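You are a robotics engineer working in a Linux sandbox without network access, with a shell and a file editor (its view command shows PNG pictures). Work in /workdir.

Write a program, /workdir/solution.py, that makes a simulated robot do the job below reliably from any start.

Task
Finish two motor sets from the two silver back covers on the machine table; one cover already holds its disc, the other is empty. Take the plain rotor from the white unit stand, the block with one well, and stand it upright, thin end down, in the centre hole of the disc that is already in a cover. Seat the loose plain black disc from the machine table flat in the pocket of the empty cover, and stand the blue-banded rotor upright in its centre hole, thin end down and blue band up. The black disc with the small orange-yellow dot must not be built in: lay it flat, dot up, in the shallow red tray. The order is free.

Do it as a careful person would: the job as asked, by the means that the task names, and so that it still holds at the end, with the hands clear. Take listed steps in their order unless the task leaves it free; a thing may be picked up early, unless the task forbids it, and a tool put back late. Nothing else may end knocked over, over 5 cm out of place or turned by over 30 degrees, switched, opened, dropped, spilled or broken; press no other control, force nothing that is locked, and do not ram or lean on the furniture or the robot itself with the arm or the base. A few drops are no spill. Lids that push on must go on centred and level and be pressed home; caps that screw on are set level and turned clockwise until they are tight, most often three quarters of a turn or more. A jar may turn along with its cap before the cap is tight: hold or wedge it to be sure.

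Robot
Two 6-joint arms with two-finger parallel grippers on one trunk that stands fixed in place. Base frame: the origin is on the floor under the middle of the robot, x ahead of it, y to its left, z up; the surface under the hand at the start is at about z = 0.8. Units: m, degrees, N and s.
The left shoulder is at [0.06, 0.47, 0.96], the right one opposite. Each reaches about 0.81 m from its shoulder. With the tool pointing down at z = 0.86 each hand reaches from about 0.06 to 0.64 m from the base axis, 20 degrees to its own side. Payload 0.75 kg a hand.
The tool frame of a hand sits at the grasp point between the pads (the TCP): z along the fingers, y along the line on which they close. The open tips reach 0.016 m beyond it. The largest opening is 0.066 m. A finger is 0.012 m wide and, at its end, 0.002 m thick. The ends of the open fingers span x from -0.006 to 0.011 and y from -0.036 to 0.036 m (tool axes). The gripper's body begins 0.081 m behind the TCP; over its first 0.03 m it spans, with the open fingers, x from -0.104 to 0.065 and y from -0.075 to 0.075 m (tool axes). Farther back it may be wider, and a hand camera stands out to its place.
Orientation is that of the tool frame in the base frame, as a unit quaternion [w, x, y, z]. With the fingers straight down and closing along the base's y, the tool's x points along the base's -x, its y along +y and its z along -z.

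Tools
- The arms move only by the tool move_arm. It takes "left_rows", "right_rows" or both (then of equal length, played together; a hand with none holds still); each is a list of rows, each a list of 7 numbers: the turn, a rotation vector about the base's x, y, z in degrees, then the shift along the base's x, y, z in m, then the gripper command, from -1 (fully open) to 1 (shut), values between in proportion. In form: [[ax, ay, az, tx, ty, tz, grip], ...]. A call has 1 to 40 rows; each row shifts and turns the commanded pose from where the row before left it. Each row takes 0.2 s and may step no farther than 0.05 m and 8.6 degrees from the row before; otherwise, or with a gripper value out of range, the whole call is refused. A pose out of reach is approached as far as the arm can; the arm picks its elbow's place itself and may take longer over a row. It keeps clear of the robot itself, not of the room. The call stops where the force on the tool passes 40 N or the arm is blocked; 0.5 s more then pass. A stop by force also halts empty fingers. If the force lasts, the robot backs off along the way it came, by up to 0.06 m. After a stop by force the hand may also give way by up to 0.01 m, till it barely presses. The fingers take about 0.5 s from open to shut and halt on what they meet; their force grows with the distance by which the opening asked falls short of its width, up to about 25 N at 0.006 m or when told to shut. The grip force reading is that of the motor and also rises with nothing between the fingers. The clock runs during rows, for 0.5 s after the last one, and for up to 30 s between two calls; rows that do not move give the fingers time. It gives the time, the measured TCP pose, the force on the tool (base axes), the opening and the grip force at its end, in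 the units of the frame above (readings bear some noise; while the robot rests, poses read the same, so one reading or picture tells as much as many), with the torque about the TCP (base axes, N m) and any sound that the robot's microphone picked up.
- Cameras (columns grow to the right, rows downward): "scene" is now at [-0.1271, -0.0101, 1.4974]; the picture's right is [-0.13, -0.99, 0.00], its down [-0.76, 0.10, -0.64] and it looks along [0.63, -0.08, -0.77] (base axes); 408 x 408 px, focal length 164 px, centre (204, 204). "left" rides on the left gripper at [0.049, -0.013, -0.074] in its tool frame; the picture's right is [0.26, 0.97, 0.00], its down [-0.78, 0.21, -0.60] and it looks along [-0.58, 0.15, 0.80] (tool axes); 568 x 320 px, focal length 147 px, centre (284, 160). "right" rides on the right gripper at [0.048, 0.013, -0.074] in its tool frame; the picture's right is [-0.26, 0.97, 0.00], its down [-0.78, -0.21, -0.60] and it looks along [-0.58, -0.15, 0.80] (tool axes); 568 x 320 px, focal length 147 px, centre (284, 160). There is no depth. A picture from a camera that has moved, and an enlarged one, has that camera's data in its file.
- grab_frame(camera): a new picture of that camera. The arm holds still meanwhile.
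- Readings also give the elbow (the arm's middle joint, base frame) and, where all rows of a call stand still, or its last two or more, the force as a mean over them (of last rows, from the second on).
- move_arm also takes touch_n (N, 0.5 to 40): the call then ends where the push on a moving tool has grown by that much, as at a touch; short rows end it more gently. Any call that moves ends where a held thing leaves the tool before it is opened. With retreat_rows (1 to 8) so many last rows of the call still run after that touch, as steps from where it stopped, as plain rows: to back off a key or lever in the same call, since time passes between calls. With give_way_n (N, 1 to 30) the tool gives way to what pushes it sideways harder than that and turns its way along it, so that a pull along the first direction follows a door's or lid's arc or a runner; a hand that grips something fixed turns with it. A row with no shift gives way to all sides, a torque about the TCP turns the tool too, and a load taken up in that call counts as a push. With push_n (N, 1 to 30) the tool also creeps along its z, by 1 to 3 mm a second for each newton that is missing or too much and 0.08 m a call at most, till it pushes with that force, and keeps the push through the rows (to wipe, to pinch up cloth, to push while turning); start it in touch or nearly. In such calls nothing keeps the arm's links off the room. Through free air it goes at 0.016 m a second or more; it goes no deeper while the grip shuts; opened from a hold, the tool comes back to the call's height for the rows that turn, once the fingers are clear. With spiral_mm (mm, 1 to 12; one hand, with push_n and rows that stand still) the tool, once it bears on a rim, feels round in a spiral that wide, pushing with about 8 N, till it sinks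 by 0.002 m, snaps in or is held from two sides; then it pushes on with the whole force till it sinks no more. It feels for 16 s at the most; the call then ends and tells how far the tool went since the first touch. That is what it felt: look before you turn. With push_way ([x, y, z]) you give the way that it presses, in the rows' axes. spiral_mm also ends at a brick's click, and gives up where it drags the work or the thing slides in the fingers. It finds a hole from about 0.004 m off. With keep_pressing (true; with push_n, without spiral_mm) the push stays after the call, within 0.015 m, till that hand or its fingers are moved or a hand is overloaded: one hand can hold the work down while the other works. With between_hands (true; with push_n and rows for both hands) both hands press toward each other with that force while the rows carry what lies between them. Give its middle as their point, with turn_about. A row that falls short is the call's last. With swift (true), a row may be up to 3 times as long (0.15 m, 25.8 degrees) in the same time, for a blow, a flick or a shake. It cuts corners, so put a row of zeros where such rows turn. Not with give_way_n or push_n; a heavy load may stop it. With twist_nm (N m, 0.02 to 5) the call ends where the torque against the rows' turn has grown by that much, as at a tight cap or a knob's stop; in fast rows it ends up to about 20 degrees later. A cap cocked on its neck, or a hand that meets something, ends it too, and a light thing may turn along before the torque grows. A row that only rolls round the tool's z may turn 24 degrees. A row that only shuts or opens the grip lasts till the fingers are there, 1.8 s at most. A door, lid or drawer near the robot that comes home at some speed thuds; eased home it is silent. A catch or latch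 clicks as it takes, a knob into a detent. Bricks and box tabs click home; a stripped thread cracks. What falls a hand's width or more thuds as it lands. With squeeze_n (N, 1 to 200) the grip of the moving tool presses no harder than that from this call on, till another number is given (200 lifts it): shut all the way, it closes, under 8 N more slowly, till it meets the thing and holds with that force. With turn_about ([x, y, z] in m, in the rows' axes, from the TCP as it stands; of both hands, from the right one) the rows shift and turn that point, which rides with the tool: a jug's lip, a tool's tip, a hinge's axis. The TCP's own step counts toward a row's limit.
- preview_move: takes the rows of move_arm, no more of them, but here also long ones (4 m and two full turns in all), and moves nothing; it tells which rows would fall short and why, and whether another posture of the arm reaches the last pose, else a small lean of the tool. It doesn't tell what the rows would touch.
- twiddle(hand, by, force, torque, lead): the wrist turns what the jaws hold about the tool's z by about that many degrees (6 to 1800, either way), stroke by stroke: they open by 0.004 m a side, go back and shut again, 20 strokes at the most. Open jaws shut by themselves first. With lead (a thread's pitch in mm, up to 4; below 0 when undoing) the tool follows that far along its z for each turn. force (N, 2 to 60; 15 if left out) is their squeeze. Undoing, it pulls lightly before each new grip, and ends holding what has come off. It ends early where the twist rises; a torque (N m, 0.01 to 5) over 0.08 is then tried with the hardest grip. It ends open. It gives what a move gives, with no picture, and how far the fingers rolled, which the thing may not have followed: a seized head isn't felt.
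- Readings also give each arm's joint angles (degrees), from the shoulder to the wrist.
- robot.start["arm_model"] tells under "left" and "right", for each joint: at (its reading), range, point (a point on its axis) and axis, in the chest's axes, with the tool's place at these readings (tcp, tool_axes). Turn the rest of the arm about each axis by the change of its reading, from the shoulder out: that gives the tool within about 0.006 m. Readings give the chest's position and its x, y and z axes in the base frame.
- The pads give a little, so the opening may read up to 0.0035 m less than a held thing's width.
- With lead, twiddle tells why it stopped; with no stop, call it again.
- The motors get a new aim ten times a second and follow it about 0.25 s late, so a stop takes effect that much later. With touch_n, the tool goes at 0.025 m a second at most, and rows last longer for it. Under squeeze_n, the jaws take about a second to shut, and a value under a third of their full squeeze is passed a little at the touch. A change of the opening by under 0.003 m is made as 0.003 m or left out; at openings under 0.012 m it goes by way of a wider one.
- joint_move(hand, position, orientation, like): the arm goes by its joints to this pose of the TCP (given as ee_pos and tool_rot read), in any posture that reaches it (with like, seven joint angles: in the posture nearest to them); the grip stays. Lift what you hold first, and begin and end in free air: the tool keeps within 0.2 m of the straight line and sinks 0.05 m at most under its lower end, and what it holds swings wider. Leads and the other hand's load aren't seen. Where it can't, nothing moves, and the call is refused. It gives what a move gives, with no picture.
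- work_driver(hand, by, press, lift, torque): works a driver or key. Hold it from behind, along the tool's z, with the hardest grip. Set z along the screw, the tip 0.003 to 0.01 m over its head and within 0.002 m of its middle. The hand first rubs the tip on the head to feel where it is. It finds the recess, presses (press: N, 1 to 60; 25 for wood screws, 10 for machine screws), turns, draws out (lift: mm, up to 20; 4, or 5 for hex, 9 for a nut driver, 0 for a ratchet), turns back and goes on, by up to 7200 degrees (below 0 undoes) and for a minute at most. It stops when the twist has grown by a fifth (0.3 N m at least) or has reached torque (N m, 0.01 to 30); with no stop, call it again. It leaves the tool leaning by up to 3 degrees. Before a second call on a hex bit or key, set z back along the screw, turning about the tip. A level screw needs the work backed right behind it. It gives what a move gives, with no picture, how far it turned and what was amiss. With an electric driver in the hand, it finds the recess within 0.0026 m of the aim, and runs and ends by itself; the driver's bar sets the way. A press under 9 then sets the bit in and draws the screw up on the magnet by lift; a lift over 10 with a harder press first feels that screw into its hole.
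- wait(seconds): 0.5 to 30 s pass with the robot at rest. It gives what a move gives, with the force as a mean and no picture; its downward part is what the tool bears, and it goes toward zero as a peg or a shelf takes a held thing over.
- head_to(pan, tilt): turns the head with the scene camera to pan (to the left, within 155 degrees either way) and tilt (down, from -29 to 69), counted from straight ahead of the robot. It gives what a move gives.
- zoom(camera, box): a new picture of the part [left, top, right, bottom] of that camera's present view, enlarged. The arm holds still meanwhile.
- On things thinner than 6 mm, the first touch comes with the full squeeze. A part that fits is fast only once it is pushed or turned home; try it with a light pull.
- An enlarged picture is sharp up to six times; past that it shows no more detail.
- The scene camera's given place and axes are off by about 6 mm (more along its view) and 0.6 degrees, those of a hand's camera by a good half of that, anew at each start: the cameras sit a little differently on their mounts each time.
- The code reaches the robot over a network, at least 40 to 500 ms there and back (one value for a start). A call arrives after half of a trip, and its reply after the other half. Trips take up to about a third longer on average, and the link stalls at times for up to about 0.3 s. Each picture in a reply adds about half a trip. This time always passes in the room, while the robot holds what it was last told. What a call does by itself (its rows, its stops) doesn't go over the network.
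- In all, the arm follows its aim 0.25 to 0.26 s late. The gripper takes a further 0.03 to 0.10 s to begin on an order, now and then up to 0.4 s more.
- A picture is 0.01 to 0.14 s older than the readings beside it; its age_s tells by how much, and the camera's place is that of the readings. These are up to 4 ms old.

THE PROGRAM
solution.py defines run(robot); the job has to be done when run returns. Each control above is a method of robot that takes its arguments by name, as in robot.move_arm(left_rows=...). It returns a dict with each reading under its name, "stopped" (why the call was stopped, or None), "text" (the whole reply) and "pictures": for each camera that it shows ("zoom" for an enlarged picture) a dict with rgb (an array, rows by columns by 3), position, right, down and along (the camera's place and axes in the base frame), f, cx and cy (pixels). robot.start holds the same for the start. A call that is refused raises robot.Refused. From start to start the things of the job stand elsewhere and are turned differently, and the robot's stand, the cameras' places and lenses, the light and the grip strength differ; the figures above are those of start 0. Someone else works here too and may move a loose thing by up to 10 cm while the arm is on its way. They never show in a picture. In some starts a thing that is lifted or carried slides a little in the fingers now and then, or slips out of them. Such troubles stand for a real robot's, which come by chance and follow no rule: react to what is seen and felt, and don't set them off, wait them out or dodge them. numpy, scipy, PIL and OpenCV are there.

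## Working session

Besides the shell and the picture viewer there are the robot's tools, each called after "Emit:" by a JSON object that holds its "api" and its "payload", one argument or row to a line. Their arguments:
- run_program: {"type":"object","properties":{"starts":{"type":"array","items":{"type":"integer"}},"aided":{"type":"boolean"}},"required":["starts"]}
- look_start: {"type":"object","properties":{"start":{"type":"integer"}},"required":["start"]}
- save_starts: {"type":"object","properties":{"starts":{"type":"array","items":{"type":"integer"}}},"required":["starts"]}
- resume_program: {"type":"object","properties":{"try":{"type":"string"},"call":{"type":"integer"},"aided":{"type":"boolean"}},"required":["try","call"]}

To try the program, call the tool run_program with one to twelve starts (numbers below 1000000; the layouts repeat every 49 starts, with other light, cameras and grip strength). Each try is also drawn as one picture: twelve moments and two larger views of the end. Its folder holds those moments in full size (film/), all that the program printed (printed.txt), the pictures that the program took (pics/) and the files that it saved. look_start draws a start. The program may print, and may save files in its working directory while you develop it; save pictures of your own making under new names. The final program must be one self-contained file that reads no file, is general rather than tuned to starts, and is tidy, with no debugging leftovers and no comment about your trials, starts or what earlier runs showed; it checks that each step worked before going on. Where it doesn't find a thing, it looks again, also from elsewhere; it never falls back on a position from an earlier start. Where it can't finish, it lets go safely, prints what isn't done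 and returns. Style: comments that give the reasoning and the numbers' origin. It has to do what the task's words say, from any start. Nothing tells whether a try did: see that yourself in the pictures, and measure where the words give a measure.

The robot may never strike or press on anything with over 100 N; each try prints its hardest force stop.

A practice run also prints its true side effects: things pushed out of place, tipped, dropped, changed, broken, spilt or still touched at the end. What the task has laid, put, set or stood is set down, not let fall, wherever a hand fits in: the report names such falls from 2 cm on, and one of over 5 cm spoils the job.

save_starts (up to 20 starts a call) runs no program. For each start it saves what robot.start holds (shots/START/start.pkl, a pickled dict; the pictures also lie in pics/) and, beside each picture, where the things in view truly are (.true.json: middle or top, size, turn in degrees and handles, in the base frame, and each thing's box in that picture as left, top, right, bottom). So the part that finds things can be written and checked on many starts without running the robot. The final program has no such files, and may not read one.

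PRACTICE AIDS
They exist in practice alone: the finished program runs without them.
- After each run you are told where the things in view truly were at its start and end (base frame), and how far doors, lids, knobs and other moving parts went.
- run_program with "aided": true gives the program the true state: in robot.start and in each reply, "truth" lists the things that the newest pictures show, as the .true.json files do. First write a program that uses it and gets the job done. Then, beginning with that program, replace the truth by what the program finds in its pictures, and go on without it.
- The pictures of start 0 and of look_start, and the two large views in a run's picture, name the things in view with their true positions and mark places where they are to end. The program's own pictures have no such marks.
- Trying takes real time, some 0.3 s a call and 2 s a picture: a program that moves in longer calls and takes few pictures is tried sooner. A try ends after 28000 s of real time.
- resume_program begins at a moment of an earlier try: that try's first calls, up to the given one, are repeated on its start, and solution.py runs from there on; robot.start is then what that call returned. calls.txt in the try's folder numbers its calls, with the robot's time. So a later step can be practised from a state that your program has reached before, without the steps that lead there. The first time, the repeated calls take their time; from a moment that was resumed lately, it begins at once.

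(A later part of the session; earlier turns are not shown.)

```bash
cd /workdir/dev; cat parts/70_plans.py
```

```text
# ---------------------------------------------------------------- choosing grips and ways

HEADINGS = [rot(angle * DEG * UP) for angle in range(0, 360, 15)]
ROLLS = [rot(angle * DEG * UP) for angle in (0, -12, 12)]   # round a lying rotor, till a fingertip meets the table
RIM_BELOW_TIPS = 2.5 * MM   # a gripped disc stands out this far below the fingertips


def width_of(thing, grip):
    """What the jaws close on: a disc, or that step of a rotor which lies between the pads."""
    step = np.searchsorted(Rotor.cylinders[:-1, 1], apply(grip, Gripper.PAD)[2])
    return 2 * (Disc.RADIUS if is_disc(thing) else Rotor.cylinders[step, 2])


def opening_for(width):
    """7 mm a side, which fits between neighbours; a disc needs all the opening there is."""
    return min(width + 14 * MM, 66 * MM)


def rotor_grip(height, lean):
    """The tool in a rotor's frame, with the pads at this height of its axis."""
    axes = attitude(0, lean * DEG)
    return frame(height * UP - axes @ Gripper.PAD, axes)


def grips_of(thing):
    """Tool poses in a thing's frame, the jaws along its y, each with a penalty in mm of room."""
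    if is_disc(thing):
        grips = []
        for lean in (5, 15, 25, 35, 45):    # leaning reaches farther, but holds less of the rim
            axes = attitude(0, lean * DEG)
            lowest = axes @ [Gripper.TIP_X[1], 0, Gripper.TIP]
            contact = axes @ [(1.2 + lean / 15) * MM, 0, Gripper.TIP]
            place = -contact[0], 0, RIM_BELOW_TIPS - Disc.THICKNESS - lowest[2]
            grips.append((frame(place, axes), 0.15 * abs(lean - 12)))
        return grips
    # A rotor is held at its centre of mass, 5 mm up the body. At about 50 degrees of lean the
    # camera sees the foot and the hole, and the hand's body clears the rotor's top.
    return [(rotor_grip(5 * MM, lean), 0.1 * abs(lean - 48) + 0.25 * max(0, lean - 55))
            for lean in (40, 45, 50, 55, 60, 65, 75, 90, 110)]


def way_out(thing, pose, tool):
    """The shift that takes the open fingers just clear of a thing."""
    if is_disc(thing):
        return 15 * MM * pose[:3, 2]
    return 42 * MM * UP if is_lying(thing, pose) else -52 * MM * tool[:3, 2]


class Berth:
    """Where a thing is to be set down: poses whose places count from an anchor, if there is one."""

    def __init__(self, anchor, poses, touching=(), rise=35 * MM):
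        self.anchor, self.poses, self.touching, self.rise = anchor, poses, touching, rise

    def pose(self, choice, height=0.0):
        return shifted(choice, (self.anchor.place if self.anchor else 0) + height * UP)


class Planner:
    """Picks hands, grips and ways by the room that they leave."""

    AMPLE, LEAST = 15 * MM, -2 * MM     # a neighbour that is nudged by 2 mm comes to no harm
    POOR, DETOUR = -3, 5                # a merit at which a detour is weighed, and what that costs
    MEETING = 0.48, 0.0, 1.1            # between the shoulders, so high that level hands clear a rotor

    def __init__(self, world):
        self.world, self.tried = world, collections.Counter()

    def room(self, arm, joints, opening, load=None, touching=(), floor=0.0):
        """The least gap between the arm and the things. load is (thing, its pose in the tool).

        Fingers and load may touch the things named. Unknown things on the table (racks, a scale)
        are flat, so a floor above the table keeps the arm off them.
        """
        tool, (_, axis_points, _) = arm.tool_at(joints), arm.chain.forward(joints)
        shares = np.linspace(0, 1, 7)[:, None]
        links = np.vstack([axis_points[2] + shares * (axis_points[4] - axis_points[2]),
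                           apply(tool, np.outer([-0.15, -0.18], UP))])
        body = np.vstack([np.c_[apply(tool, Gripper.BODY[:, :3]), Gripper.BODY[:, 3]],
                          np.c_[links, np.full(len(links), 42 * MM)]])
        hand = Gripper.fingers(opening)
        if load:
            hand = np.vstack([hand, apply(load[1], load[0].shape.surface())])
        hand = apply(tool, hand)
        gaps = [(body[:, 2] - body[:, 3]).min() - TABLE_Z - 22 * MM, hand[:, 2].min() - floor]
        for thing in self.world.things:
            pose = thing.pose if thing.is_known else thing.last_pose
            if pose is None or (load and thing is load[0]):
                continue
            into = inverse(pose)
            gaps.append((thing.shape.gap(apply(into, body[:, :3])) - body[:, 3]).min())
            if thing not in touching and np.linalg.norm((pose - tool)[:3, 3]) < 0.3:
                gaps.append(thing.shape.gap(apply(into, hand)).min())
        return min(gaps)

    @staticmethod
    def strain(joints, tool):
        """What counts against a posture (in mm of room): a straight wrist, a straight elbow (its
        friction then reads as a force that stops the arm), long rolls, and a hand that points
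        back from beyond the parts, where the machine's controls are."""
        _, _, elbow, roll, bend, spin = np.abs(joints) / DEG
        return (9 * max(0, 2 - elbow / 24) + 8 * max(0, 1.8 - bend / 20) + roll / 35 + spin / 60
                + 10 * max(0, -tool[0, 2]))

    def blindness(self, arm, joints, tool):
        """The same for a rotor's insertion, which the head has to see from the side and past the forearm."""
        head, points = self.world.eyes[None].pose[:3, 3], arm.chain.forward(joints)[1]
        sight = unit(tool[:3, 3] - head)
        sideways = abs(np.sin(bearing(sight) - bearing(tool[:3, 0])))
        past = np.linalg.norm(np.cross(np.linspace(points[2], points[4], 7) - head, sight), axis=1).min()
        return 15 * max(0, 0.8 - sideways) + 6 * max(0, 1 - past / 0.15)

    def slides(self, arm, thing, pose, grip, way):
        """The shifts along a way over the table to which a lying rotor can be drawn, each with the joints."""
        for shift in np.outer(np.arange(0, 0.17, 0.015), way):
            joints = arm.joints_for(shifted(pose @ grip, shift), 10 * DEG)
            if joints is None:
                return
            room = self.room(arm, joints, width_of(thing, grip), (thing, inverse(grip)))
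            if not shift.any():
                least = min(4 * MM, room - 2 * MM)      # it may lie against something already
            elif room < least or shift[0] < min(0, self.world.front + 60 * MM - pose[0, 3]):
                return
            yield shift, joints

    def way_in(self, arm, thing, pose, grip):
        """A lying rotor that is too far out to be lifted is first drawn in over the table.

        Gives the shoulder's overload after the best such shift, and the shift.
        """
        options = []
        for angle in 0, 30, -30, 60, -60:
            for shift, joints in self.slides(arm, thing, pose, grip, -rot(angle * DEG * UP)[:, 0]):
                options.append((arm.overload(joints, thing), shift))
                if options[-1][0] < -0.5:
                    break
        return min(options, default=(np.inf, 0 * UP),
                   key=lambda option: max(option[0], -0.5) + 3 * np.abs(option[1]).sum())

    def merit(self, arm, thing, pose, grip, rise, touching, taking):
        """Room at a grip on a thing in this pose (mm), less the strain of the posture."""
        tool = pose @ grip
        out = way_out(thing, pose, tool)
        postures = [arm.joints_for(shifted(tool, shift)) for shift in (0, out, rise * UP)]
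        if any(joints is None for joints in postures):
            return -np.inf
        load, opening = None if taking else (thing, inverse(grip)), opening_for(width_of(thing, grip))
        room = self.room(arm, postures[0], opening, load, (thing, *touching))
        if taking:
            room = min(room, thing.clearance(apply(tool, Gripper.tips(opening))))
        if room < self.LEAST:
            return -np.inf
        overload, strain = arm.overload(postures[0], thing), max(self.strain(joints, tool) for joints in postures)
        if is_lying(thing, pose):
            if taking and overload > -0.5:
                overload, shift = self.way_in(arm, thing, pose, grip)
                strain += 20 * np.linalg.norm(shift) + 15 * max(0, overload - 0.3)
        elif overload > -0.3:       # to swing round the thing the hand must be aslant
            aslant = np.cross(unit((tool[:3, 3] - arm.chain.shoulder) * [1, 1, 0]), tool[:3, 2])[2]
            strain += 30 * max(0, 0.4 - abs(aslant))
        if not (taking or is_disc(thing) or is_lying(thing, pose)):
            strain += self.blindness(arm, postures[0], tool)
        return min(room, self.AMPLE) / MM - strain - 3 * max(0, overload + 0.5) - 6 * max(0, overload - 1.5)

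    def best_stance(self, arm, thing, pose, grip, onward=None):
        """The turn about the thing's own axis from which it is best taken: (merit, turn).

        Of near equals, that one wins from which the load swings least on its way to the onward joints.
        """
        options = []
        for turn, penalty in zip(ROLLS, (0, 4, 4)) if is_lying(thing, pose) else zip(HEADINGS, itertools.repeat(0)):
            stance = frame(axes=turn)
            merit = self.merit(arm, thing, pose @ stance, grip, 45 * MM, (), True) - penalty
            if onward is not None and merit > -np.inf:
                merit -= np.abs(arm.joints_for(pose @ stance @ grip) - onward).max() / (100 * DEG)
            options.append((merit, stance))
        return max(options, key=lambda option: option[0])

    def best_choice(self, arm, thing, grip, berth):
        """The pose of a berth that is best reached with a grip: (merit, pose)."""
        return max(((self.merit(arm, thing, berth.pose(choice), grip, berth.rise, berth.touching, False), choice)
                    for choice in berth.poses), key=lambda option: option[0], default=(-np.inf, None))

    def plan(self, thing, berth):
        """The best (arm, grip, stance) to take a thing with, and a spare berth if it is better
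        laid there first and taken anew. None if no hand can take it.

        The harder end of a way counts most, and a grip that has failed before counts less.
        """
        grips = grips_of(thing)
        hands = [(arm, number) for arm in self.world.arms for number in range(len(grips))]

        def best_hand(takings, settings):
            return max(((0.7 * min(takings[hand], settings[hand]) + 0.15 * (takings[hand] + settings[hand])
                         - grips[hand[1]][1] - 2 * self.tried[thing, hand], hand) for hand in hands),
                       key=lambda option: option[0])

        def takings_at(pose, which=hands):
            return {hand: self.best_stance(hand[0], thing, pose, grips[hand[1]][0])[0] if hand in which else -np.inf
                    for hand in hands}

        def settings_at(place, which=hands):
            return {hand: self.best_choice(hand[0], thing, grips[hand[1]][0], place)[0] if hand in which else -np.inf
                    for hand in hands}

        takings, settings = takings_at(thing.pose), settings_at(berth)
        (merit, hand), spare = best_hand(takings, settings), None
        if merit < self.POOR:
            can_take, can_set = ([hand for hand in hands if merits[hand] > -np.inf] for merits in (takings, settings))
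            for place in self.spare_berths(thing):
                first, first_hand = best_hand(takings, settings_at(place, can_take))
                if first - self.DETOUR > merit:
                    second = best_hand(takings_at(place.poses[0], can_set), settings)[0]
                    if min(first, second) - self.DETOUR > merit:
                        merit, hand, spare = min(first, second) - self.DETOUR, first_hand, place
        if merit == -np.inf:
            return None
        self.tried[thing, hand] += 1
        arm, grip, berth = hand[0], grips[hand[1]][0], spare or berth
        onward = arm.joints_for(berth.pose(self.best_choice(arm, thing, grip, berth)[1]) @ grip)
        return (arm, grip, self.best_stance(arm, thing, thing.pose, grip, onward)[1]), spare

    def freedom(self, thing, shift):
        """What a shift over the table is worth, in mm like a merit: finger room, and nearness."""
        middle = apply(thing.pose, np.outer([0] if is_disc(thing) else [-30 * MM, 0, 30 * MM], UP)) + shift
        room = min(self.world.room_round(thing, middle), thing.clearance(middle), 65 * MM)
        return (room - 0.3 * max(0, middle[:, 0].mean() - self.world.front - 0.2) - 0.05 * np.linalg.norm(shift)) / MM

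    def hooking(self, disc):
        """For a disc that cannot be gripped: the shift that frees it best, which may be none."""
        if disc.lowest > TABLE_Z + 8 * MM or not self.pointer([disc.place], [disc]):
            return 0 * UP
        rim, shifts = apply(disc.pose, Disc.surface()), [0 * UP]
        least = min(4 * MM, self.world.room_round(disc, rim) - 2 * MM)

        def is_open(shift):
            return self.world.room_round(disc, rim + shift) > least and (rim + shift)[:, 0].min() > self.world.front

        for way in circle(16):
            shifts += itertools.takewhile(is_open, np.outer(np.arange(0.015, 0.1, 0.015), way))
        return max(shifts, key=functools.partial(self.freedom, disc))

    def towing(self, rotor):
        """For a lying rotor whose middle cannot be had: the (arm, grip, stance) to take it by a
        shaft, and the shift that frees it best. None if there is no such way."""
        pose, options = rotor.pose, []

        @functools.cache
        def worth(*shift):      # sideways it would twist in the jaws
            return self.freedom(rotor, shift) - 0.1 * np.linalg.norm(np.cross(shift, pose[:3, 2])) / MM

        for arm, height, lean in itertools.product(self.world.arms, (-57, 55, 82), (60, 90, 120)):
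            grip = rotor_grip(height * MM, lean)
            merit, stance = self.best_stance(arm, rotor, pose, grip)
            for way in circle(12) if merit > -np.inf else ():
                options += [(worth(*shift) + 0.5 * merit, ((arm, grip, stance), shift))
                            for shift, _ in self.slides(arm, rotor, pose @ stance, grip, way) if shift.any()]
        return max(options, key=lambda option: option[0], default=(0, None))[1]

    def meeting(self, giver, taker):
        """How one hand best holds a disc on edge for the other, their jaws crossed: its pose, and
        the taker's grip and stance on its underside."""
        disc, grip, options = giver.held, grips_of(giver.held)[2][0], []
        on_edge = rot([-np.sign(giver.chain.shoulder[1]) * np.pi / 2, 0, 0])
        for turn, across in itertools.product(HEADINGS, HEADINGS[6::12]):
            pose, stance = frame(self.MEETING, on_edge @ turn), frame(axes=across)
            giving = self.merit(giver, disc, pose, inverse(disc.local), 0, (), False)
            taking = self.merit(taker, disc, pose @ Disc.underside @ stance, grip, 0, (), True)
            options.append((min(giving, taking), pose, stance))
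        merit, pose, stance = max(options, key=lambda option: option[0])
        if merit == -np.inf:
            raise Trouble("the hands cannot meet")
        return pose, grip, stance

    def pointer(self, places, touching):
        """The arm and the tool's axes with which the fingertips best reach all these places, or None."""
        options = []
        for arm, turn, lean in itertools.product(self.world.arms, HEADINGS, (5, 20, 30, 40)):
            axes = turn @ attitude(0, lean * DEG)
            postures = [arm.joints_for(frame(place, axes) @ inverse(Gripper.POINT)) for place in places]
            if all(joints is not None for joints in postures):
                room = min(self.AMPLE, *(self.room(arm, joints, 0, touching=touching) for joints in postures))
                if room > self.LEAST:
                    options.append((room / MM - self.strain(postures[0], axes) - 0.1 * lean, (arm, axes)))
        return max(options, key=lambda option: option[0], default=(0, None))[1]

    def spare_berths(self, thing):
        """Free places on the near part of the table, between the arms. A disc's turn is left open."""
        world = self.world
        for place in itertools.product(world.front + np.array([0.07, 0.11]), np.arange(-0.2, 0.21, 0.08), [0]):
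            poses = [frame(place, turn) @ thing.family.resting for turn in HEADINGS[::2]]
            for choices in [poses] if is_disc(thing) else [[pose] for pose in poses]:
                if (world.is_free(thing, choices[0], 15 * MM)
                        and apply(choices[0], thing.shape.surface())[:, 0].min() > world.front):
                    yield Berth(None, choices)

    def rise_to_clear(self, thing):
        """How far a held thing has to go straight up to be free of the table and its neighbours."""
        for rise in np.arange(0, 80, 5) * MM:
            if (thing.lowest + rise > TABLE_Z + 35 * MM
                    and self.world.is_free(thing, shifted(thing.pose, rise * UP), 15 * MM)):
                break
        return rise

    def free_room(self, arm, joints, floor=10 * MM):
        """The room on a way. A load stays over the table, in case it slips."""
        if not arm.held:
            return self.room(arm, joints, arm.opening, floor=TABLE_Z + floor)
        return min(self.room(arm, joints, arm.opening, (arm.held, arm.held.local), floor=TABLE_Z + floor),
                   arm.tool_at(joints)[0, 3] - self.world.front - 10 * MM)

    def is_clear(self, arm, tool, least=0.0):
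        joints = arm.joints_for(tool)
        return joints is not None and self.free_room(arm, joints) > least

    def bare_route(self, disc, goal):
        """Places up to 7 cm apart that lead a disc to a goal over as much bare table as may be.
        If it slips there, it lands flat; off a thing's edge it would tumble."""
        places = np.vstack([disc.place, goal, self.world.cells(0.025)]) * [1, 1, 0] + (TABLE_Z + 20 * MM) * UP
        gaps = np.min([places[:, 0] - self.world.front, *(other.shape.gap(apply(inverse(other.pose), places))
                                                          for other in self.world.known(disc))], 0)
        tolls = 1 + np.maximum(0, Disc.RADIUS + 15 * MM - gaps) / (5 * MM)
        apart = np.linalg.norm(places[:, None] - places, axis=2)
        onward = dijkstra((apart < 0.07) * (apart + 5 * MM) * (tolls[:, None] + tolls), indices=1, return_predecessors=True)[1]
        route = [onward[0]]
        while route[-1] > 1:
            route.append(onward[route[-1]])
        return places[route[:-1]] * [1, 1, 0]

    def low_way(self, arm, goal):
        """The tool poses in which a hand passes those places, with the disc just clear of all."""
        disc, turn = arm.held, angle_about(UP, arm.tool[:3, 1], goal[:3, 1])
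        places = self.bare_route(disc, (goal @ disc.local)[:3, 3])
        grip = frame(axes=disc.pose[:3, :3]) @ inverse(disc.local)
        for number, place in enumerate(places, 1):
            tool = frame(place, rot(turn * number / (len(places) + 1) * UP)) @ grip
            for height in np.arange(45, 80, 10) * MM:
                if self.is_clear(arm, shifted(tool, (TABLE_Z + height) * UP), 20 * MM):
                    yield shifted(tool, (TABLE_Z + height) * UP)
                    break

    def relieve(self, arm):
        """Draw a load in with wrist and elbow until the shoulder can lift it."""
        steps = np.array([(0, 0, *step, 0) for step in itertools.product((-1, 0, 1), (-4, 0, 4), (-3, 0, 3))]) * DEG
        path, least = [arm.joints], min(self.free_room(arm, arm.joints, 25 * MM), 15 * MM) - 2 * MM
        while arm.overload(path[-1]) > -0.2:
            now = arm.overload(path[-1])
            lighter = (joints for joints in sorted(path[-1] + steps, key=arm.overload)
                       if arm.overload(joints) < now - 0.01 and arm.in_range(joints, 3 * DEG))
            onward = next((joints for joints in lighter if self.free_room(arm, joints, 25 * MM) > least), None)
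            if onward is None:
                break
            path.append(onward)
        if len(path) > 1:
            arm.follow(path[1:])

    def travel(self, arm, goal):
        """Go by the joints, raising the shoulder at either end no more than the way needs.

        What slips from low down does little harm, so 10 cm of height weigh as much as 5 mm of room.
        """
        if arm.held:
            self.relieve(arm)
        start, end = arm.joints, arm.joints_for(goal, 10 * DEG)
        if end is None:
            raise Trouble(f"the {arm.side} arm does not reach")
        ends = np.array([arm.tool[:2, 3], goal[:2, 3]])
        at_ends = np.array([self.free_room(arm, start), self.free_room(arm, end)])
        raised, ways = np.outer((0, 2, 4, 6, 8, 11, 15, 22, 30), np.eye(6)[1] * DEG), []
        for corners in itertools.product(start - raised, end - raised):
            heights = [arm.tool_at(joints)[2, 3] for joints in np.linspace(*corners, 4)]
            ways.append((0.05 * (max(heights) + np.mean(heights)) / 2, corners))
        least, best = np.inf, None
        for cost, corners in sorted(ways, key=lambda way: way[0]):
            path, lack = [start], 0.0
            for a, b in itertools.pairwise([start, *corners, end]):     # rows of 4 degrees a joint, 2 at the arm's root
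                count = int(np.ceil(np.abs((b - a) / [2, 2, 2.5, 4, 4, 5]).max() / DEG))
                path += [a + (b - a) * (k + 1) / count for k in range(count)]
            for before, joints in itertools.pairwise(path):     # 25 mm to spare, or less over an end that has less
                away = np.linalg.norm(ends - arm.tool_at(joints)[:2, 3], axis=1)
                lack = max(lack, min(25 * MM, *(at_ends + 0.25 * away - 3 * MM)) - self.free_room(arm, joints),
                           0 if arm.can_go(before, joints) else 14 * MM)
                if lack > 15 * MM or cost + lack >= least:
                    break
            else:
                least, best = cost + lack, path[1:]
        if best is None:
            raise Trouble(f"the {arm.side} arm has no clear way")
        arm.follow(best)
```

```bash
cd /workdir/dev; cat parts/80_job.py
```

```text
# ---------------------------------------------------------------- the job

class Job:
    """Takes, carries and sets down; every step is checked with a camera before the next."""

    ATTEMPTS, RETRIES, ROUNDS = 8, 5, 70    # grips on one thing, tries with one grip, steps in all
    # Places and headings of the left hand, mirrored for the right, that overlook half the table.
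    LOOKOUTS = [((0.46, 0.24, 1.06), -50 * DEG), ((0.42, 0.12, 1.06), 0.0)]

    def __init__(self, robot):
        self.world = world = World(robot)
        self.planner, self.errors = Planner(world), (Trouble, robot.Refused)
        # What goes where, in this order: no rotor stands in the way of the first one, and the
        # pocket is filled before the dotted disc passes over it and might fall in.
        self.anchors = {world.plain_rotor: world.built_in_disc, world.plain_disc: world.empty_cover,
                        world.dotted_disc: world.tray, world.blue_rotor: world.plain_disc}
        self.attempts, self.retries, self.searches = collections.Counter(), 0, 0
        self.relays = collections.Counter()     # tries left to take up a thing that fell into its berth

    def has_berth(self, thing):
        """Whether the place for a thing is known and, for the blue-banded rotor, built."""
        anchor = self.anchors[thing]
        return self.is_done(anchor) if anchor in self.anchors else anchor.is_known

    def is_done(self, thing):
        anchor = self.anchors[thing]
        if not thing.is_known or thing.holder or not self.has_berth(thing):
            return False
        pose = inverse(anchor.pose) @ thing.pose
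        if anchor is self.world.tray:
            return Tray.holds(pose) and tilt_of(pose) < 4 * DEG and not thing.may_be_flipped
        if is_disc(thing):
            return thing.is_seated and thing.host is anchor
        foot = apply(pose, Rotor.FOOT * UP)
        return np.hypot(*foot[:2]) < 4 * MM and foot[2] < -15 * MM and tilt_of(pose) < 6 * DEG

    def berth_of(self, thing):
        anchor = self.anchors[thing]
        if anchor is self.world.tray:
            places = apply(frame(axes=anchor.pose[:3, :3]), [(x * MM, y * MM, Tray.FLOOR + Disc.THICKNESS)
                                                             for x in (-22, 0, 22) for y in (-22, 0, 22)])
            return Berth(anchor, [frame(place, turn) for place in places for turn in HEADINGS], rise=45 * MM)
        if is_disc(thing):      # the pocket has no room for fingers, so they come to rest on its rim
            place, touching = (Cover.TOP - RIM_BELOW_TIPS + Disc.THICKNESS) * UP, (anchor,)
            return Berth(anchor, [frame(place, turn) for turn in HEADINGS], touching)
        place, touching = -(Cover.seat[2, 3] + Rotor.FOOT) * UP, (anchor, anchor.host)
        return Berth(anchor, [frame(place, turn) for turn in HEADINGS], touching, rise=45 * MM)

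    def park(self, arm):
        """Beside the work, where the head sees past the arm."""
        place = 0.33, np.sign(arm.chain.shoulder[1]) * 0.44, 1.04
        if np.linalg.norm(arm.tool[:3, 3] - place) > 0.03:
            self.planner.travel(arm, frame(place, attitude(0, 0)))

    def make_way(self, arm):
        for other in self.world.arms:
            if other is not arm:
                self.park(other)

    def take(self, thing, arm, grip, stance):
        world, part, width = self.world, inverse(grip), width_of(thing, grip)
        out = way_out(thing, thing.pose, thing.pose @ stance @ grip)

        def short_of_it(share, more=0.0):
            """The pose at which the thing would lie in a hand that is still on its way in."""
            return shifted(thing.pose, share * out + more * unit(out))

        arm.set_jaws(opening_for(width))
        stands = [short_of_it(1, more) @ stance @ grip for more in (0.05, 0.025, 0)]
        self.planner.travel(arm, next((tool for tool in stands if self.planner.is_clear(arm, tool)), stands[-1]))
        world.measure_fingers(arm)
        world.confirm(arm, thing)
        world.look_round(arm, 2, thing)
        arm.line(part, short_of_it(1))
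        world.confirm(arm, thing)
        arm.settle(part, short_of_it(1), spreads((1.5, 1.5, 3), (1.5, 1.5, 4)))
        out = way_out(thing, thing.pose, arm.tool)
        arm.line(part, short_of_it(0, 2 * MM), step=5 * MM)
        if (arm.tool @ part - thing.pose)[2, 3] > 12 * MM:      # friction leaves less than a centimetre
            thing.bumps.extend(apply(arm.tool, Gripper.tips(arm.opening)))
            raise Trouble(f"the {arm.side} hand has come down on something beside the {thing.name}")
        world.confirm(arm, thing)
        arm.settle(part, thing.pose, spreads((1.2, 1.2, 0.8) if is_disc(thing) else 2, (1.5, 1.5, 4)))
        arm.set_jaws(0)
        if thing.holder:
            if arm.opening < width - 5.5 * MM:
                raise Trouble(f"the {arm.side} hand has missed the {thing.name}")
            thing.holder.held, thing.may_be_flipped = None, False
        # The jaws centre the thing. Its y is laid along them, as it can slide only across that.
        local = inverse(arm.tool) @ thing.pose
        across = unit(np.cross([0, 1, 0], local[:3, 2]))
        local = frame(local[:3, 3] * [1, 0, 1], np.c_[across, np.cross(local[:3, 2], across), local[:3, 2]])
        thing.put(arm.tool @ local, spreads((1, 0.5, 1), (1.5, 2, 0)), arm)
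        arm.held, arm.held_width, self.retries = thing, width - 1.5 * MM, 0
        self.check_hold(arm)
        self.relays[thing] = 0

    def check_hold(self, arm):
        self.check_width(arm)
        self.world.confirm(arm, arm.held)

    def check_width(self, arm):
        """The pads give by up to 3.5 mm. A rotor that slides down is caught by its thin shaft."""
        thing, reading = arm.held, f"the fingers, which read {arm.opening / MM:.0f} mm"
        if abs(arm.opening - arm.held_width) < 4 * MM:
            return
        if not is_disc(thing) and arm.opening > 8 * MM:
            self.world.find_in_hand(arm)
            raise Trouble(f"the {thing.name} has slid in {reading}")
        if is_disc(thing) and thing.place[2] > TABLE_Z + 25 * MM:
            thing.may_be_flipped = True
            if thing is self.world.dotted_disc:
                self.relays[thing] = 2      # even if it has landed in the tray, it is to be laid there
        self.world.lose(thing)
        raise Trouble(f"the {thing.name} is not in {reading}")

    def lift(self, arm):
        """Straight up until the load is clear. Only a rotor in a hole has to keep its own line."""
        thing = arm.held
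        if is_lying(thing, thing.pose) and thing.lowest < TABLE_Z + 4 * MM:
            shift = self.planner.way_in(arm, thing, thing.pose, inverse(thing.local))[1]
            if shift.any():
                arm.drag(shift)
                self.check_hold(arm)
        if is_disc(thing) or tilt_of(thing.pose) > 25 * DEG:
            way, tolerance = UP, spreads((3, 3, 0.3), (1, 1, 3))
        else:
            way, tolerance = thing.pose[:3, 2], spreads(0.1, (0.1, 0.1, 3))
        goal = shifted(thing.pose, self.planner.rise_to_clear(thing) * way)
        for _ in range(3):
            if thing.place[2] > goal[2, 3] - 7 * MM:
                return
            arm.line(thing.local, goal, 4 * MM, tolerance)
        raise Trouble(f"the {thing.name} does not come up")

    def bring_over(self, arm, berth):
        """Carry the load to above a berth. Gives its pose there as a function of the height."""
        grip = inverse(arm.held.local)
        merit, choice = self.planner.best_choice(arm, arm.held, grip, berth)
        if merit == -np.inf:
            self.retries = max(self.retries, self.RETRIES - 1)      # only another grip can help
            raise Trouble(f"the {arm.side} hand cannot set the {arm.held.name} down there")
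        self.planner.travel(arm, berth.pose(choice, berth.rise) @ grip)
        return functools.partial(berth.pose, choice)

    def set_down(self, arm, berth):
        world, thing, host = self.world, arm.held, berth.anchor.host or berth.anchor

        def look():
            self.check_hold(arm)
            return world.confirm(arm, host)

        self.lift(arm)
        self.check_hold(arm)
        if thing.may_be_flipped and not world.is_face_up(arm):
            return self.turn_over(arm)
        thing.may_be_flipped = False
        goal = self.bring_over(arm, berth)
        look()
        world.look_round(arm, 2, host)
        if not is_disc(thing):
            self.insert(arm, berth.anchor, goal, look)
            self.let_go(arm, host.pose @ Rotor.on_foot, spreads(0.5, (0.7, 0.7, 0)), host)
            world.confirm(arm, host)
            if not world.look(arm, thing):
                world.lose(thing)
                raise Trouble(f"the {thing.name} is not seen upright in its cover")
            return
        arm.line(thing.local, goal(10 * MM))
        if host is world.tray:      # its wall may now hide half of the disc
            self.check_width(arm)
            world.confirm(arm, host)
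            self.lower_disc(arm, goal, 4)
            self.let_go(arm, goal(0), spreads((4, 4, 1), (1, 1, 0)), host)
            world.confirm(arm, thing)
        else:
            look()
            self.lower_disc(arm, goal, 0.8)
            self.let_go(arm, host.pose @ Cover.seat, spreads((1.5, 1.5, 0), 0), host)
            self.check_seat(arm, thing)

    def turn_over(self, giver):
        """Hand a disc that has fallen face down to the other hand, which takes it from beneath."""
        disc, taker = giver.held, next(arm for arm in self.world.arms if arm is not giver)
        pose, grip, stance = self.planner.meeting(giver, taker)
        self.planner.travel(giver, pose @ inverse(disc.local))
        self.check_hold(giver)
        disc.flip()
        try:
            self.take(disc, taker, grip, stance)
        finally:
            if giver.held:
                disc.flip()
            empty = taker if giver.held else giver
            self.withdraw(empty)
            self.park(empty)

    def lower_disc(self, arm, goal, play):
        """Centre it to within the play (mm) for where it passes a pocket's rim, and bring it to rest."""
        part = arm.held.local
        arm.settle(part, shifted(goal(2 * MM), 3.5 * MM * arm.arc(part)), spreads((play, play, 2), (1.5, 1.5, 4)), 8)
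        for below in (1.5, 4, 8):
            arm.dip(part, goal(-below * MM))
            if arm.held.place[2] < goal(1.2 * MM)[2, 3]:
                break

    def check_seat(self, arm, disc):
        """A disc that has caught on the pocket's rim slopes by 10 degrees and lies 5 mm too high."""
        world, cover = self.world, disc.host
        world.belief.loosen(disc.name, spreads((1.5, 1.5, 3), (6, 6, 0)))
        world.confirm(arm, cover)
        if not world.look(arm, disc) or disc.fit.support < 0.8:     # the bare bearing fits half of a hub
            world.lose(disc)
            raise Trouble(f"the {disc.name} does not show in the pocket")
        if disc.local[2, 3] - Cover.seat[2, 3] < 2.5 * MM and tilt_of(disc.local) < 5 * DEG:
            world.seat(disc, cover)
            world.look(arm, cover)

    def point_at(self, thing, *offsets):
        """Bring a hand that reaches all these offsets from a thing to the first of them. Gives the
        arm, and the end of its shut fingers as a level frame."""
        pointer = self.planner.pointer(thing.place + offsets, self.world.with_contents(thing))
        if not pointer:
            raise Trouble(f"no fingertip gets to the {thing.name}")
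        arm, axes = pointer
        self.make_way(arm)
        self.planner.travel(arm, frame(thing.place + offsets[0], axes) @ inverse(Gripper.POINT))
        return arm, Gripper.POINT @ frame(axes=axes.T)

    def stroke(self, thing, start, *onward):
        """Draw the shut fingertips through these offsets from a thing, and off it. Gives the arm."""
        arm, tip = self.point_at(thing, start + 30 * MM * UP, start, *onward)
        self.world.measure_fingers(arm)
        self.world.confirm(arm, thing)
        arm.set_jaws(0)
        arm.line(tip, frame(thing.place + start))
        arm.settle(tip, frame(thing.place + start), spreads((1.5, 1.5, 1), 5))
        for offset in onward:
            arm.line(tip, frame(thing.place + offset), step=2 * MM, free=False)
        arm.line(tip, frame(thing.place + onward[-1] + 45 * MM * UP))
        arm.set_jaws(opening_for(2 * Disc.RADIUS))
        return arm

    def push_home(self, disc):
        """Look closely at a disc that lies over the pocket. If it has caught on the rim, flat or
        sloping, the shut fingertips push that edge toward the middle, where it drops in."""
        cover, height = disc.host, (Cover.TOP + 4 * MM) * UP
        self.check_seat(self.point_at(cover, 75 * MM * UP)[0], disc)
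        if not disc.is_seated:
            offset = (disc.place - cover.place) * [1, 1, 0]
            outward = unit(offset - Disc.RADIUS * disc.pose[:3, 2] * [1, 1, 0])
            start = offset + (Disc.RADIUS + 12 * MM) * outward
            arm = self.stroke(cover, start + height, (Cover.POCKET - 3 * MM) * outward + height)
            disc.put(cover.pose @ Cover.seat, spreads((1.5, 1.5, 0), 0), host=cover)
            self.check_seat(arm, disc)

    def insert(self, arm, disc, goal, look):
        """Put the rotor's foot through the disc and on into the bearing in the pocket's floor."""
        world, rotor, cover, depth = self.world, arm.held, disc.host, Cover.seat[2, 3]

        def foot_to(height, back=0.0):
            """The foot, and its goal at a height over the disc's face, or farther back on its arc."""
            foot = rotor.local @ Rotor.foot
            return foot, shifted(goal(depth + height) @ Rotor.foot, aside * [1, 1, 0] + back * arm.arc(foot))

        def height():
            return -arm.miss(arm.joints, *foot_to(0))[0][2]

        def look_twice():
            if not any([look(), world.look(None, cover)]):
                raise Trouble("no camera shows the hole")

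        def enters(level, back):
            """Line up for a hole's mouth and dip into it; whether the foot gets past."""
            arm.settle(*foot_to(level - 0.5 * MM, back), spreads((0.6, 0.6, 1.5), (1.5, 1.5, 5)))
            for below in (4.5, 6, 9):
                arm.dip(*foot_to(level - below * MM))
                if height() < level - 2.5 * MM:
                    return True
            return False

        # The hand's camera is unsure along its line of sight, which the head sees from the side.
        # If the foot still lands on the hub, the hole is felt for all round; the foot's chamfer
        # finds it from 1.5 mm off.
        for aside in np.vstack([0 * UP, 0 * UP, 2.3 * MM * circle(6)[[0, 3, 1, 4, 2, 5]]]):
            arm.line(*foot_to(6 * MM))
            look_twice()
            if enters(0, 3.5 * MM):
                break
        else:
            raise Trouble("the rotor does not go into the disc")
        # The disc has 2 mm of play and now goes along with the foot, but the bearing is in the
        # cover's middle. After a miss, the disc shows where the foot really is.
        aside = aside + cover.place - disc.place
        for around in np.vstack([0 * UP, 1.3 * MM * circle(4), 0 * UP]):
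            if enters(-Disc.THICKNESS, 4.5 * MM):
                break
            arm.line(*foot_to(-5 * MM))
            world.belief.loosen(disc.name, disc.sliding(1.5, 0))
            look_twice()
            aside = (rotor.pose @ Rotor.foot)[:3, 3] + cover.place - 2 * disc.place + around
        else:
            raise Trouble("the rotor does not go into the bearing")
        for _ in range(3):
            arm.line(*foot_to(-depth - 3 * MM), step=3 * MM, free=False)
            if height() > -depth + 4 * MM:      # it may be home all the same, having slid in the fingers
                look_twice()
            if height() < -depth + 4 * MM:
                return
        raise Trouble("the rotor does not go home")

    def let_go(self, arm, pose, sigma, host=None):
        """Open and draw back; the thing should then be at this pose, give or take sigma."""
        thing, arm.held = arm.held, None
        thing.put(pose, sigma, host=host)
        arm.set_jaws(opening_for(2 * thing.shape.RADIUS))
        arm.shift(way_out(thing, pose, arm.tool) + (30 * MM * UP if is_disc(thing) else 0), step=5 * MM)

    def put_aside(self, arm, berth=None):
        """Lay what a hand holds on a free place of the table. This has to work even unseen."""
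        thing = arm.held
        berth = berth or Berth(None, [pose for spare in self.planner.spare_berths(thing) for pose in spare.poses])
        self.lift(arm)
        goal = self.bring_over(arm, berth)
        self.check_width(arm)
        self.world.look_round(arm, 2)
        arm.line(thing.local, goal(10 * MM))
        arm.line(thing.local, goal(-4 * MM), step=3 * MM, free=False)
        self.let_go(arm, goal(0), spreads(0.5, 0.3))
        self.world.belief.loosen(thing.name, thing.sliding(5, 5))

    def put_down_here(self, arm):
        """The last resort with a load: lower it where it is, until it meets something."""
        thing = arm.held
        with contextlib.suppress(*self.errors):
            arm.shift((TABLE_Z - thing.lowest) * UP, step=3 * MM, free=False)
        with contextlib.suppress(*self.errors):
            self.let_go(arm, thing.pose, spreads(5, 5))
        self.world.lose(thing)

    def withdraw(self, arm):
        """Open an empty hand and draw it off whatever it is near: along its fingers, or else up."""
        if arm.grip > 0.9:
            arm.set_jaws(opening_for(arm.opening))
        for way in -arm.tool[:3, 2], UP:
            if self.planner.free_room(arm, arm.joints) < 10 * MM:
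                with contextlib.suppress(Trouble):
                    arm.shift(52 * MM * way, step=5 * MM)

    def take_stock(self):
        """Clear the head's view and look at everything."""
        for arm in self.world.arms:
            self.withdraw(arm)
            self.park(arm)
            self.world.measure_fingers(arm)
        self.world.survey()

    def search_by_hand(self):
        """Look for what the head does not find from above either half of the table."""
        self.searches += 1
        for arm in self.world.arms:
            if len(self.world.known()) < len(self.world.things):
                side = np.sign(arm.chain.shoulder[1])
                place, heading = self.LOOKOUTS[self.searches % len(self.LOOKOUTS)]
                self.make_way(arm)
                self.planner.travel(arm, frame(np.multiply(place, (1, side, 1)), attitude(side * heading, 30 * DEG)))
                self.world.look_round(arm, 3)
                self.world.survey(arm, recheck=False)
                self.park(arm)

    def go_on_with(self, arm):
        """After trouble with a thing in the hand: find its berth again, or else lay it aside."""
        thing = arm.held
        self.check_width(arm)
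        self.retries += 1
        if self.retries > self.RETRIES + 2:
            return self.put_down_here(arm)
        self.lift(arm)
        for eye in arm, None:
            if not self.has_berth(thing):
                self.world.survey(eye, recheck=False)
        if self.has_berth(thing) and self.retries < self.RETRIES:
            self.set_down(arm, self.berth_of(thing))
        else:
            self.put_aside(arm)

    def tow(self, thing):
        """Draw a thing that lies against something, or too far out, to where it can be gripped:
        a disc with the fingertips in its bore, a rotor by a shaft, by which it cannot be lifted."""
        if is_disc(thing) and (shift := self.planner.hooking(thing)).any():
            arm = self.stroke(thing, 6 * MM * UP, -6 * MM * UP, shift - 6 * MM * UP)
            thing.put(shifted(thing.pose, shift), spreads((4, 4, 1), (3, 3, 0)), host=thing.host)
            self.world.confirm(arm, thing)
        elif is_lying(thing, thing.pose) and (plan := self.planner.towing(thing)):
            (arm, grip, stance), shift = plan
            self.make_way(arm)
            try:
                self.take(thing, arm, grip, stance)
                arm.drag(shift)
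            finally:
                if arm.held:
                    self.let_go(arm, thing.pose, spreads(3, 3))
        else:       # it may lie on something flat, and so nearer than it looks from the head
            self.world.doubt(thing)
            self.search_by_hand()
            raise Trouble(f"no hand could bring the {thing.name} to its place from where it was seen")

    def move(self, thing):
        """Bring a thing to its berth, or to where the other hand reaches it."""
        self.attempts[thing] += 1
        self.relays[thing] -= 1
        if thing.in_cover and thing.host is self.anchors[thing] and np.hypot(*thing.local[:2, 3]) < Cover.POCKET:
            return self.push_home(thing)
        berth = self.berth_of(thing)
        plan = self.planner.plan(thing, berth)
        if not plan:
            return self.tow(thing)
        (arm, grip, stance), spare = plan
        self.make_way(arm)
        self.take(thing, arm, grip, stance)
        if spare:
            self.put_aside(arm, spare)
        else:
            self.set_down(arm, berth)

    def run(self):
        """Work until a look from the head shows all done, or nothing is left to try."""
        world, in_doubt = self.world, True
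        for _ in range(self.ROUNDS):
            try:
                laden = next((arm for arm in world.arms if arm.held), None)
                if laden:
                    self.go_on_with(laden)
                    continue
                if in_doubt:
                    self.take_stock()
                ready = [thing for thing in self.anchors if thing.is_known and self.has_berth(thing)
                         and (self.relays[thing] > 0 or not self.is_done(thing)) and self.attempts[thing] < self.ATTEMPTS]
                if world.stand.shape is FullStand:      # not found yet, and tall enough to be hit on any way
                    ready = []
                if len(world.known()) < len(world.things) and self.searches < (1 if ready else 4):
                    self.search_by_hand()
                elif ready:
                    self.move(min(ready, key=lambda thing: self.attempts[thing] // 3))
                elif in_doubt:
                    break
                in_doubt = not ready
            except self.errors as trouble:
                print(trouble)
                in_doubt = True

    def wind_up(self):
        """Leave nothing in the hands and say what is missing."""
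        for arm in self.world.arms:
            if arm.held:
                with contextlib.suppress(*self.errors):
                    self.put_aside(arm)
            if arm.held:
                self.put_down_here(arm)
        for thing, anchor in self.anchors.items():
            if not self.is_done(thing):
                print(f"Not done: the {thing.name} is not seen in place in the {anchor.name}.")


def run(robot):
    job = Job(robot)
    try:
        job.run()
    finally:
        job.wind_up()
```

```bash
cd /workdir/dev; cat t97.py; cat t96.py; cat t95.py; cat x_drop.py; cat build.sh
```

```text
from t40 import *
import time
np.set_printoptions(precision=0,suppress=True,linewidth=200)
ims=[]
def px(p): return int((0.35-p[1])*600), int((0.85-p[0])*600)
for s in range(int(sys.argv[1]),int(sys.argv[2])):
    J, rng, off, put = synth(s); W = J.world; P = J.planner; W.stand.bare_shape = Stand
    finish(J, W.plain_rotor); im=np.full((380,480,3),255,np.uint8); rec=[]
    def follow(self, path, free=True): rec.extend(path); self.joints=np.array(path[-1])
    Arm.follow=follow
    cv2.line(im,px((W.front,1)),px((W.front,-1)),(0,0,0)); cv2.rectangle(im,px(off+(.54,-.1,0)),px(off+(.65,.12,0)),(0,160,0)); cv2.rectangle(im,px(off+(.31,-.52,0)),px(off+(.51,-.38,0)),(0,160,0))
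    for th in W.stand,W.tray,W.filled_cover,W.empty_cover: cv2.polylines(im,[np.array([px(p) for p in apply(th.pose,th.shape.rim[:,:3])])],True,(0,0,0))
    for p in apply(W.blue_rotor.pose,Rotor.surface()): cv2.circle(im,px(p),1,(200,0,0))
    for th in W.plain_disc, W.dotted_disc:
        berth=J.berth_of(th); (arm,grip,stance),spare=P.plan(th,berth); berth=spare or berth
        pose=shifted(th.pose@stance,P.rise_to_clear(th)*UP); arm.joints=arm.joints_for(pose@grip); arm.opening=.059; th.put(pose,np.zeros(6),arm); arm.held=th
        m,choice=P.best_choice(arm,th,grip,berth); goal=berth.pose(choice,berth.rise)@grip; rec.clear(); t=time.process_time()
        n=len(P.bare_route(th,(goal@th.local)[:3,3])); way=list(P.low_way(arm,goal))
        for tool in [*way,goal]: P.travel(arm,tool); cv2.circle(im,px((tool@th.local)[:3,3]),18,(200,200,200))
        Q=np.array([(arm.tool_at(q)@th.local)[:3,3] for q in rec]); h=(Q[:,2]-TABLE_Z-Disc.THICKNESS)/MM
        for p,z in zip(Q,h): cv2.circle(im,px(p),2,(0,int(np.clip(255-4*(z-35),0,255)),int(np.clip(4*(z-35),0,255))),-1)
        print(s,th.name,arm.side,'lean %.0f'%(np.arccos(-grip[2,2])/DEG),'spare' if spare else '','vias %d/%d rows %d'%(len(way),n,len(rec)),'t %.1f'%(time.process_time()-t),'h',h[::max(1,len(h)//14)],'roll',np.ptp(np.array(rec)[:,3])//DEG,flush=True)
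        arm.held=None; th.holder=None; finish(J,th)
    ims.append(im)
while len(ims)%4: ims.append(ims[0]*0)
cv2.imwrite('/tmp/m.png',np.vstack([np.hstack(ims[k:k+4]) for k in range(0,len(ims),4)]))
import sys,glob,pickle
from lib import *
np.set_printoptions(suppress=True,precision=0,linewidth=200)
import numpy as np
im=np.full((900,1100,3),255,np.uint8)
def px(p): return int((0.4-p[1])*1200), int((0.85-p[0])*1200)
for d in sorted(sum([glob.glob('../runs/%s_*'%a) for a in sys.argv[1:]],[])):
    st=pickle.load(open(d+'/start.pkl','rb')); M=pickle.load(open(d+'/moves.pkl','rb'))
    for m in M:
        if 0<m['mass']<0.5 and len(m['path'])>12:
            ch=Chain(st,m['side']); P=np.array([ch.pose(q)[:3,3] for q in m['path']])
            if P[-1,0]>0.58:
                print(d[8:],len(P),P[0]/MM,P[-1]/MM,'z',(P[::4,2]-0.815)/MM)
import glob,re,sys
for d in sorted(glob.glob('../runs/0[4-9]*')):
    n=int(d.split('/')[-1][:3])
    if n<46 or n in (59,60,61,64,65): continue
    try: L=open(d+'/log.txt').read().splitlines()
    except: continue
    if any('provoked' in l for l in L): continue
    for i,l in enumerate(L):
        m=re.search(r'PRINT the (.*) is not in the fingers',l)
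        if not m: continue
        name=m.group(1); row=re.search(r'row (\d+)',L[i-1]); 
        phase='carry' if 'relieved' in L[i-2] else 'other'
        f=next((x for x in L[i:] if 'find '+name in x),'')
        face=next((x.split()[-1] for x in L[i:i+120] if 'FACEUP' in x),'')
        if phase=='carry': print(d[8:],name[:12].ljust(12),'row',row and row.group(1),'|',re.sub(r'err \[.*?\]','',f.split(name)[-1])[:70],face)
_DROPS = {'plain rotor': 2, 'blue-banded rotor': 2, 'dotted disc': 2, 'plain disc': 1}
_RNG = {}
_bring = Job.bring_over
def _bo(self, arm, berth):
    rng = _RNG.setdefault('r', np.random.default_rng(int(arm.robot.start['left_ee_pos'][0] * 1e5) + _SEED)); name = arm.held.name
    if _DROPS[name] <= 0 or berth.anchor is None: return _bring(self, arm, berth)
    _DROPS[name] -= 1; old_follow, old_relieve = arm.follow, self.planner.relieve; state = dict(relieving=False)
    def relieve(a):
        state['relieving'] = True
        try: old_relieve(a)
        finally: state['relieving'] = False
    def follow(path, free=True):
        if state['relieving']: return old_follow(path, free)
        k = rng.integers(1, len(path) + 1); old_follow(path[:k], free); _log('DROP', name, '%d/%d' % (k, len(path)), arm.held.place / MM, 'tilt %.0f' % (tilt_of(arm.held.pose) / DEG))
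        arm.set_jaws(66 * MM); arm.set_jaws(0); raise Trouble('provoked')
    arm.follow, self.planner.relieve = follow, relieve
    try: return _bring(self, arm, berth)
    finally: del arm.follow, self.planner.relieve
Job.bring_over = _bo
_SEED = 0
_print2 = print
def print(*a, **k):
    if 'file' in k: return _print(*a, **k)
    _log('PRINT', *a)
    if str(a[0]).startswith('Not'): _print(*a)
_wrap(Job, 'tow', lambda s, r, t: 'TOWED', lambda s, t: 'TOW')
#!/bin/bash
cd /workdir/dev; if [ "$1" = final ]; then cat parts/*.py > ../solution.py; else cat parts/*.py hooks.py $1 > ../solution.py; fi; python3 -m py_compile ../solution.py
```

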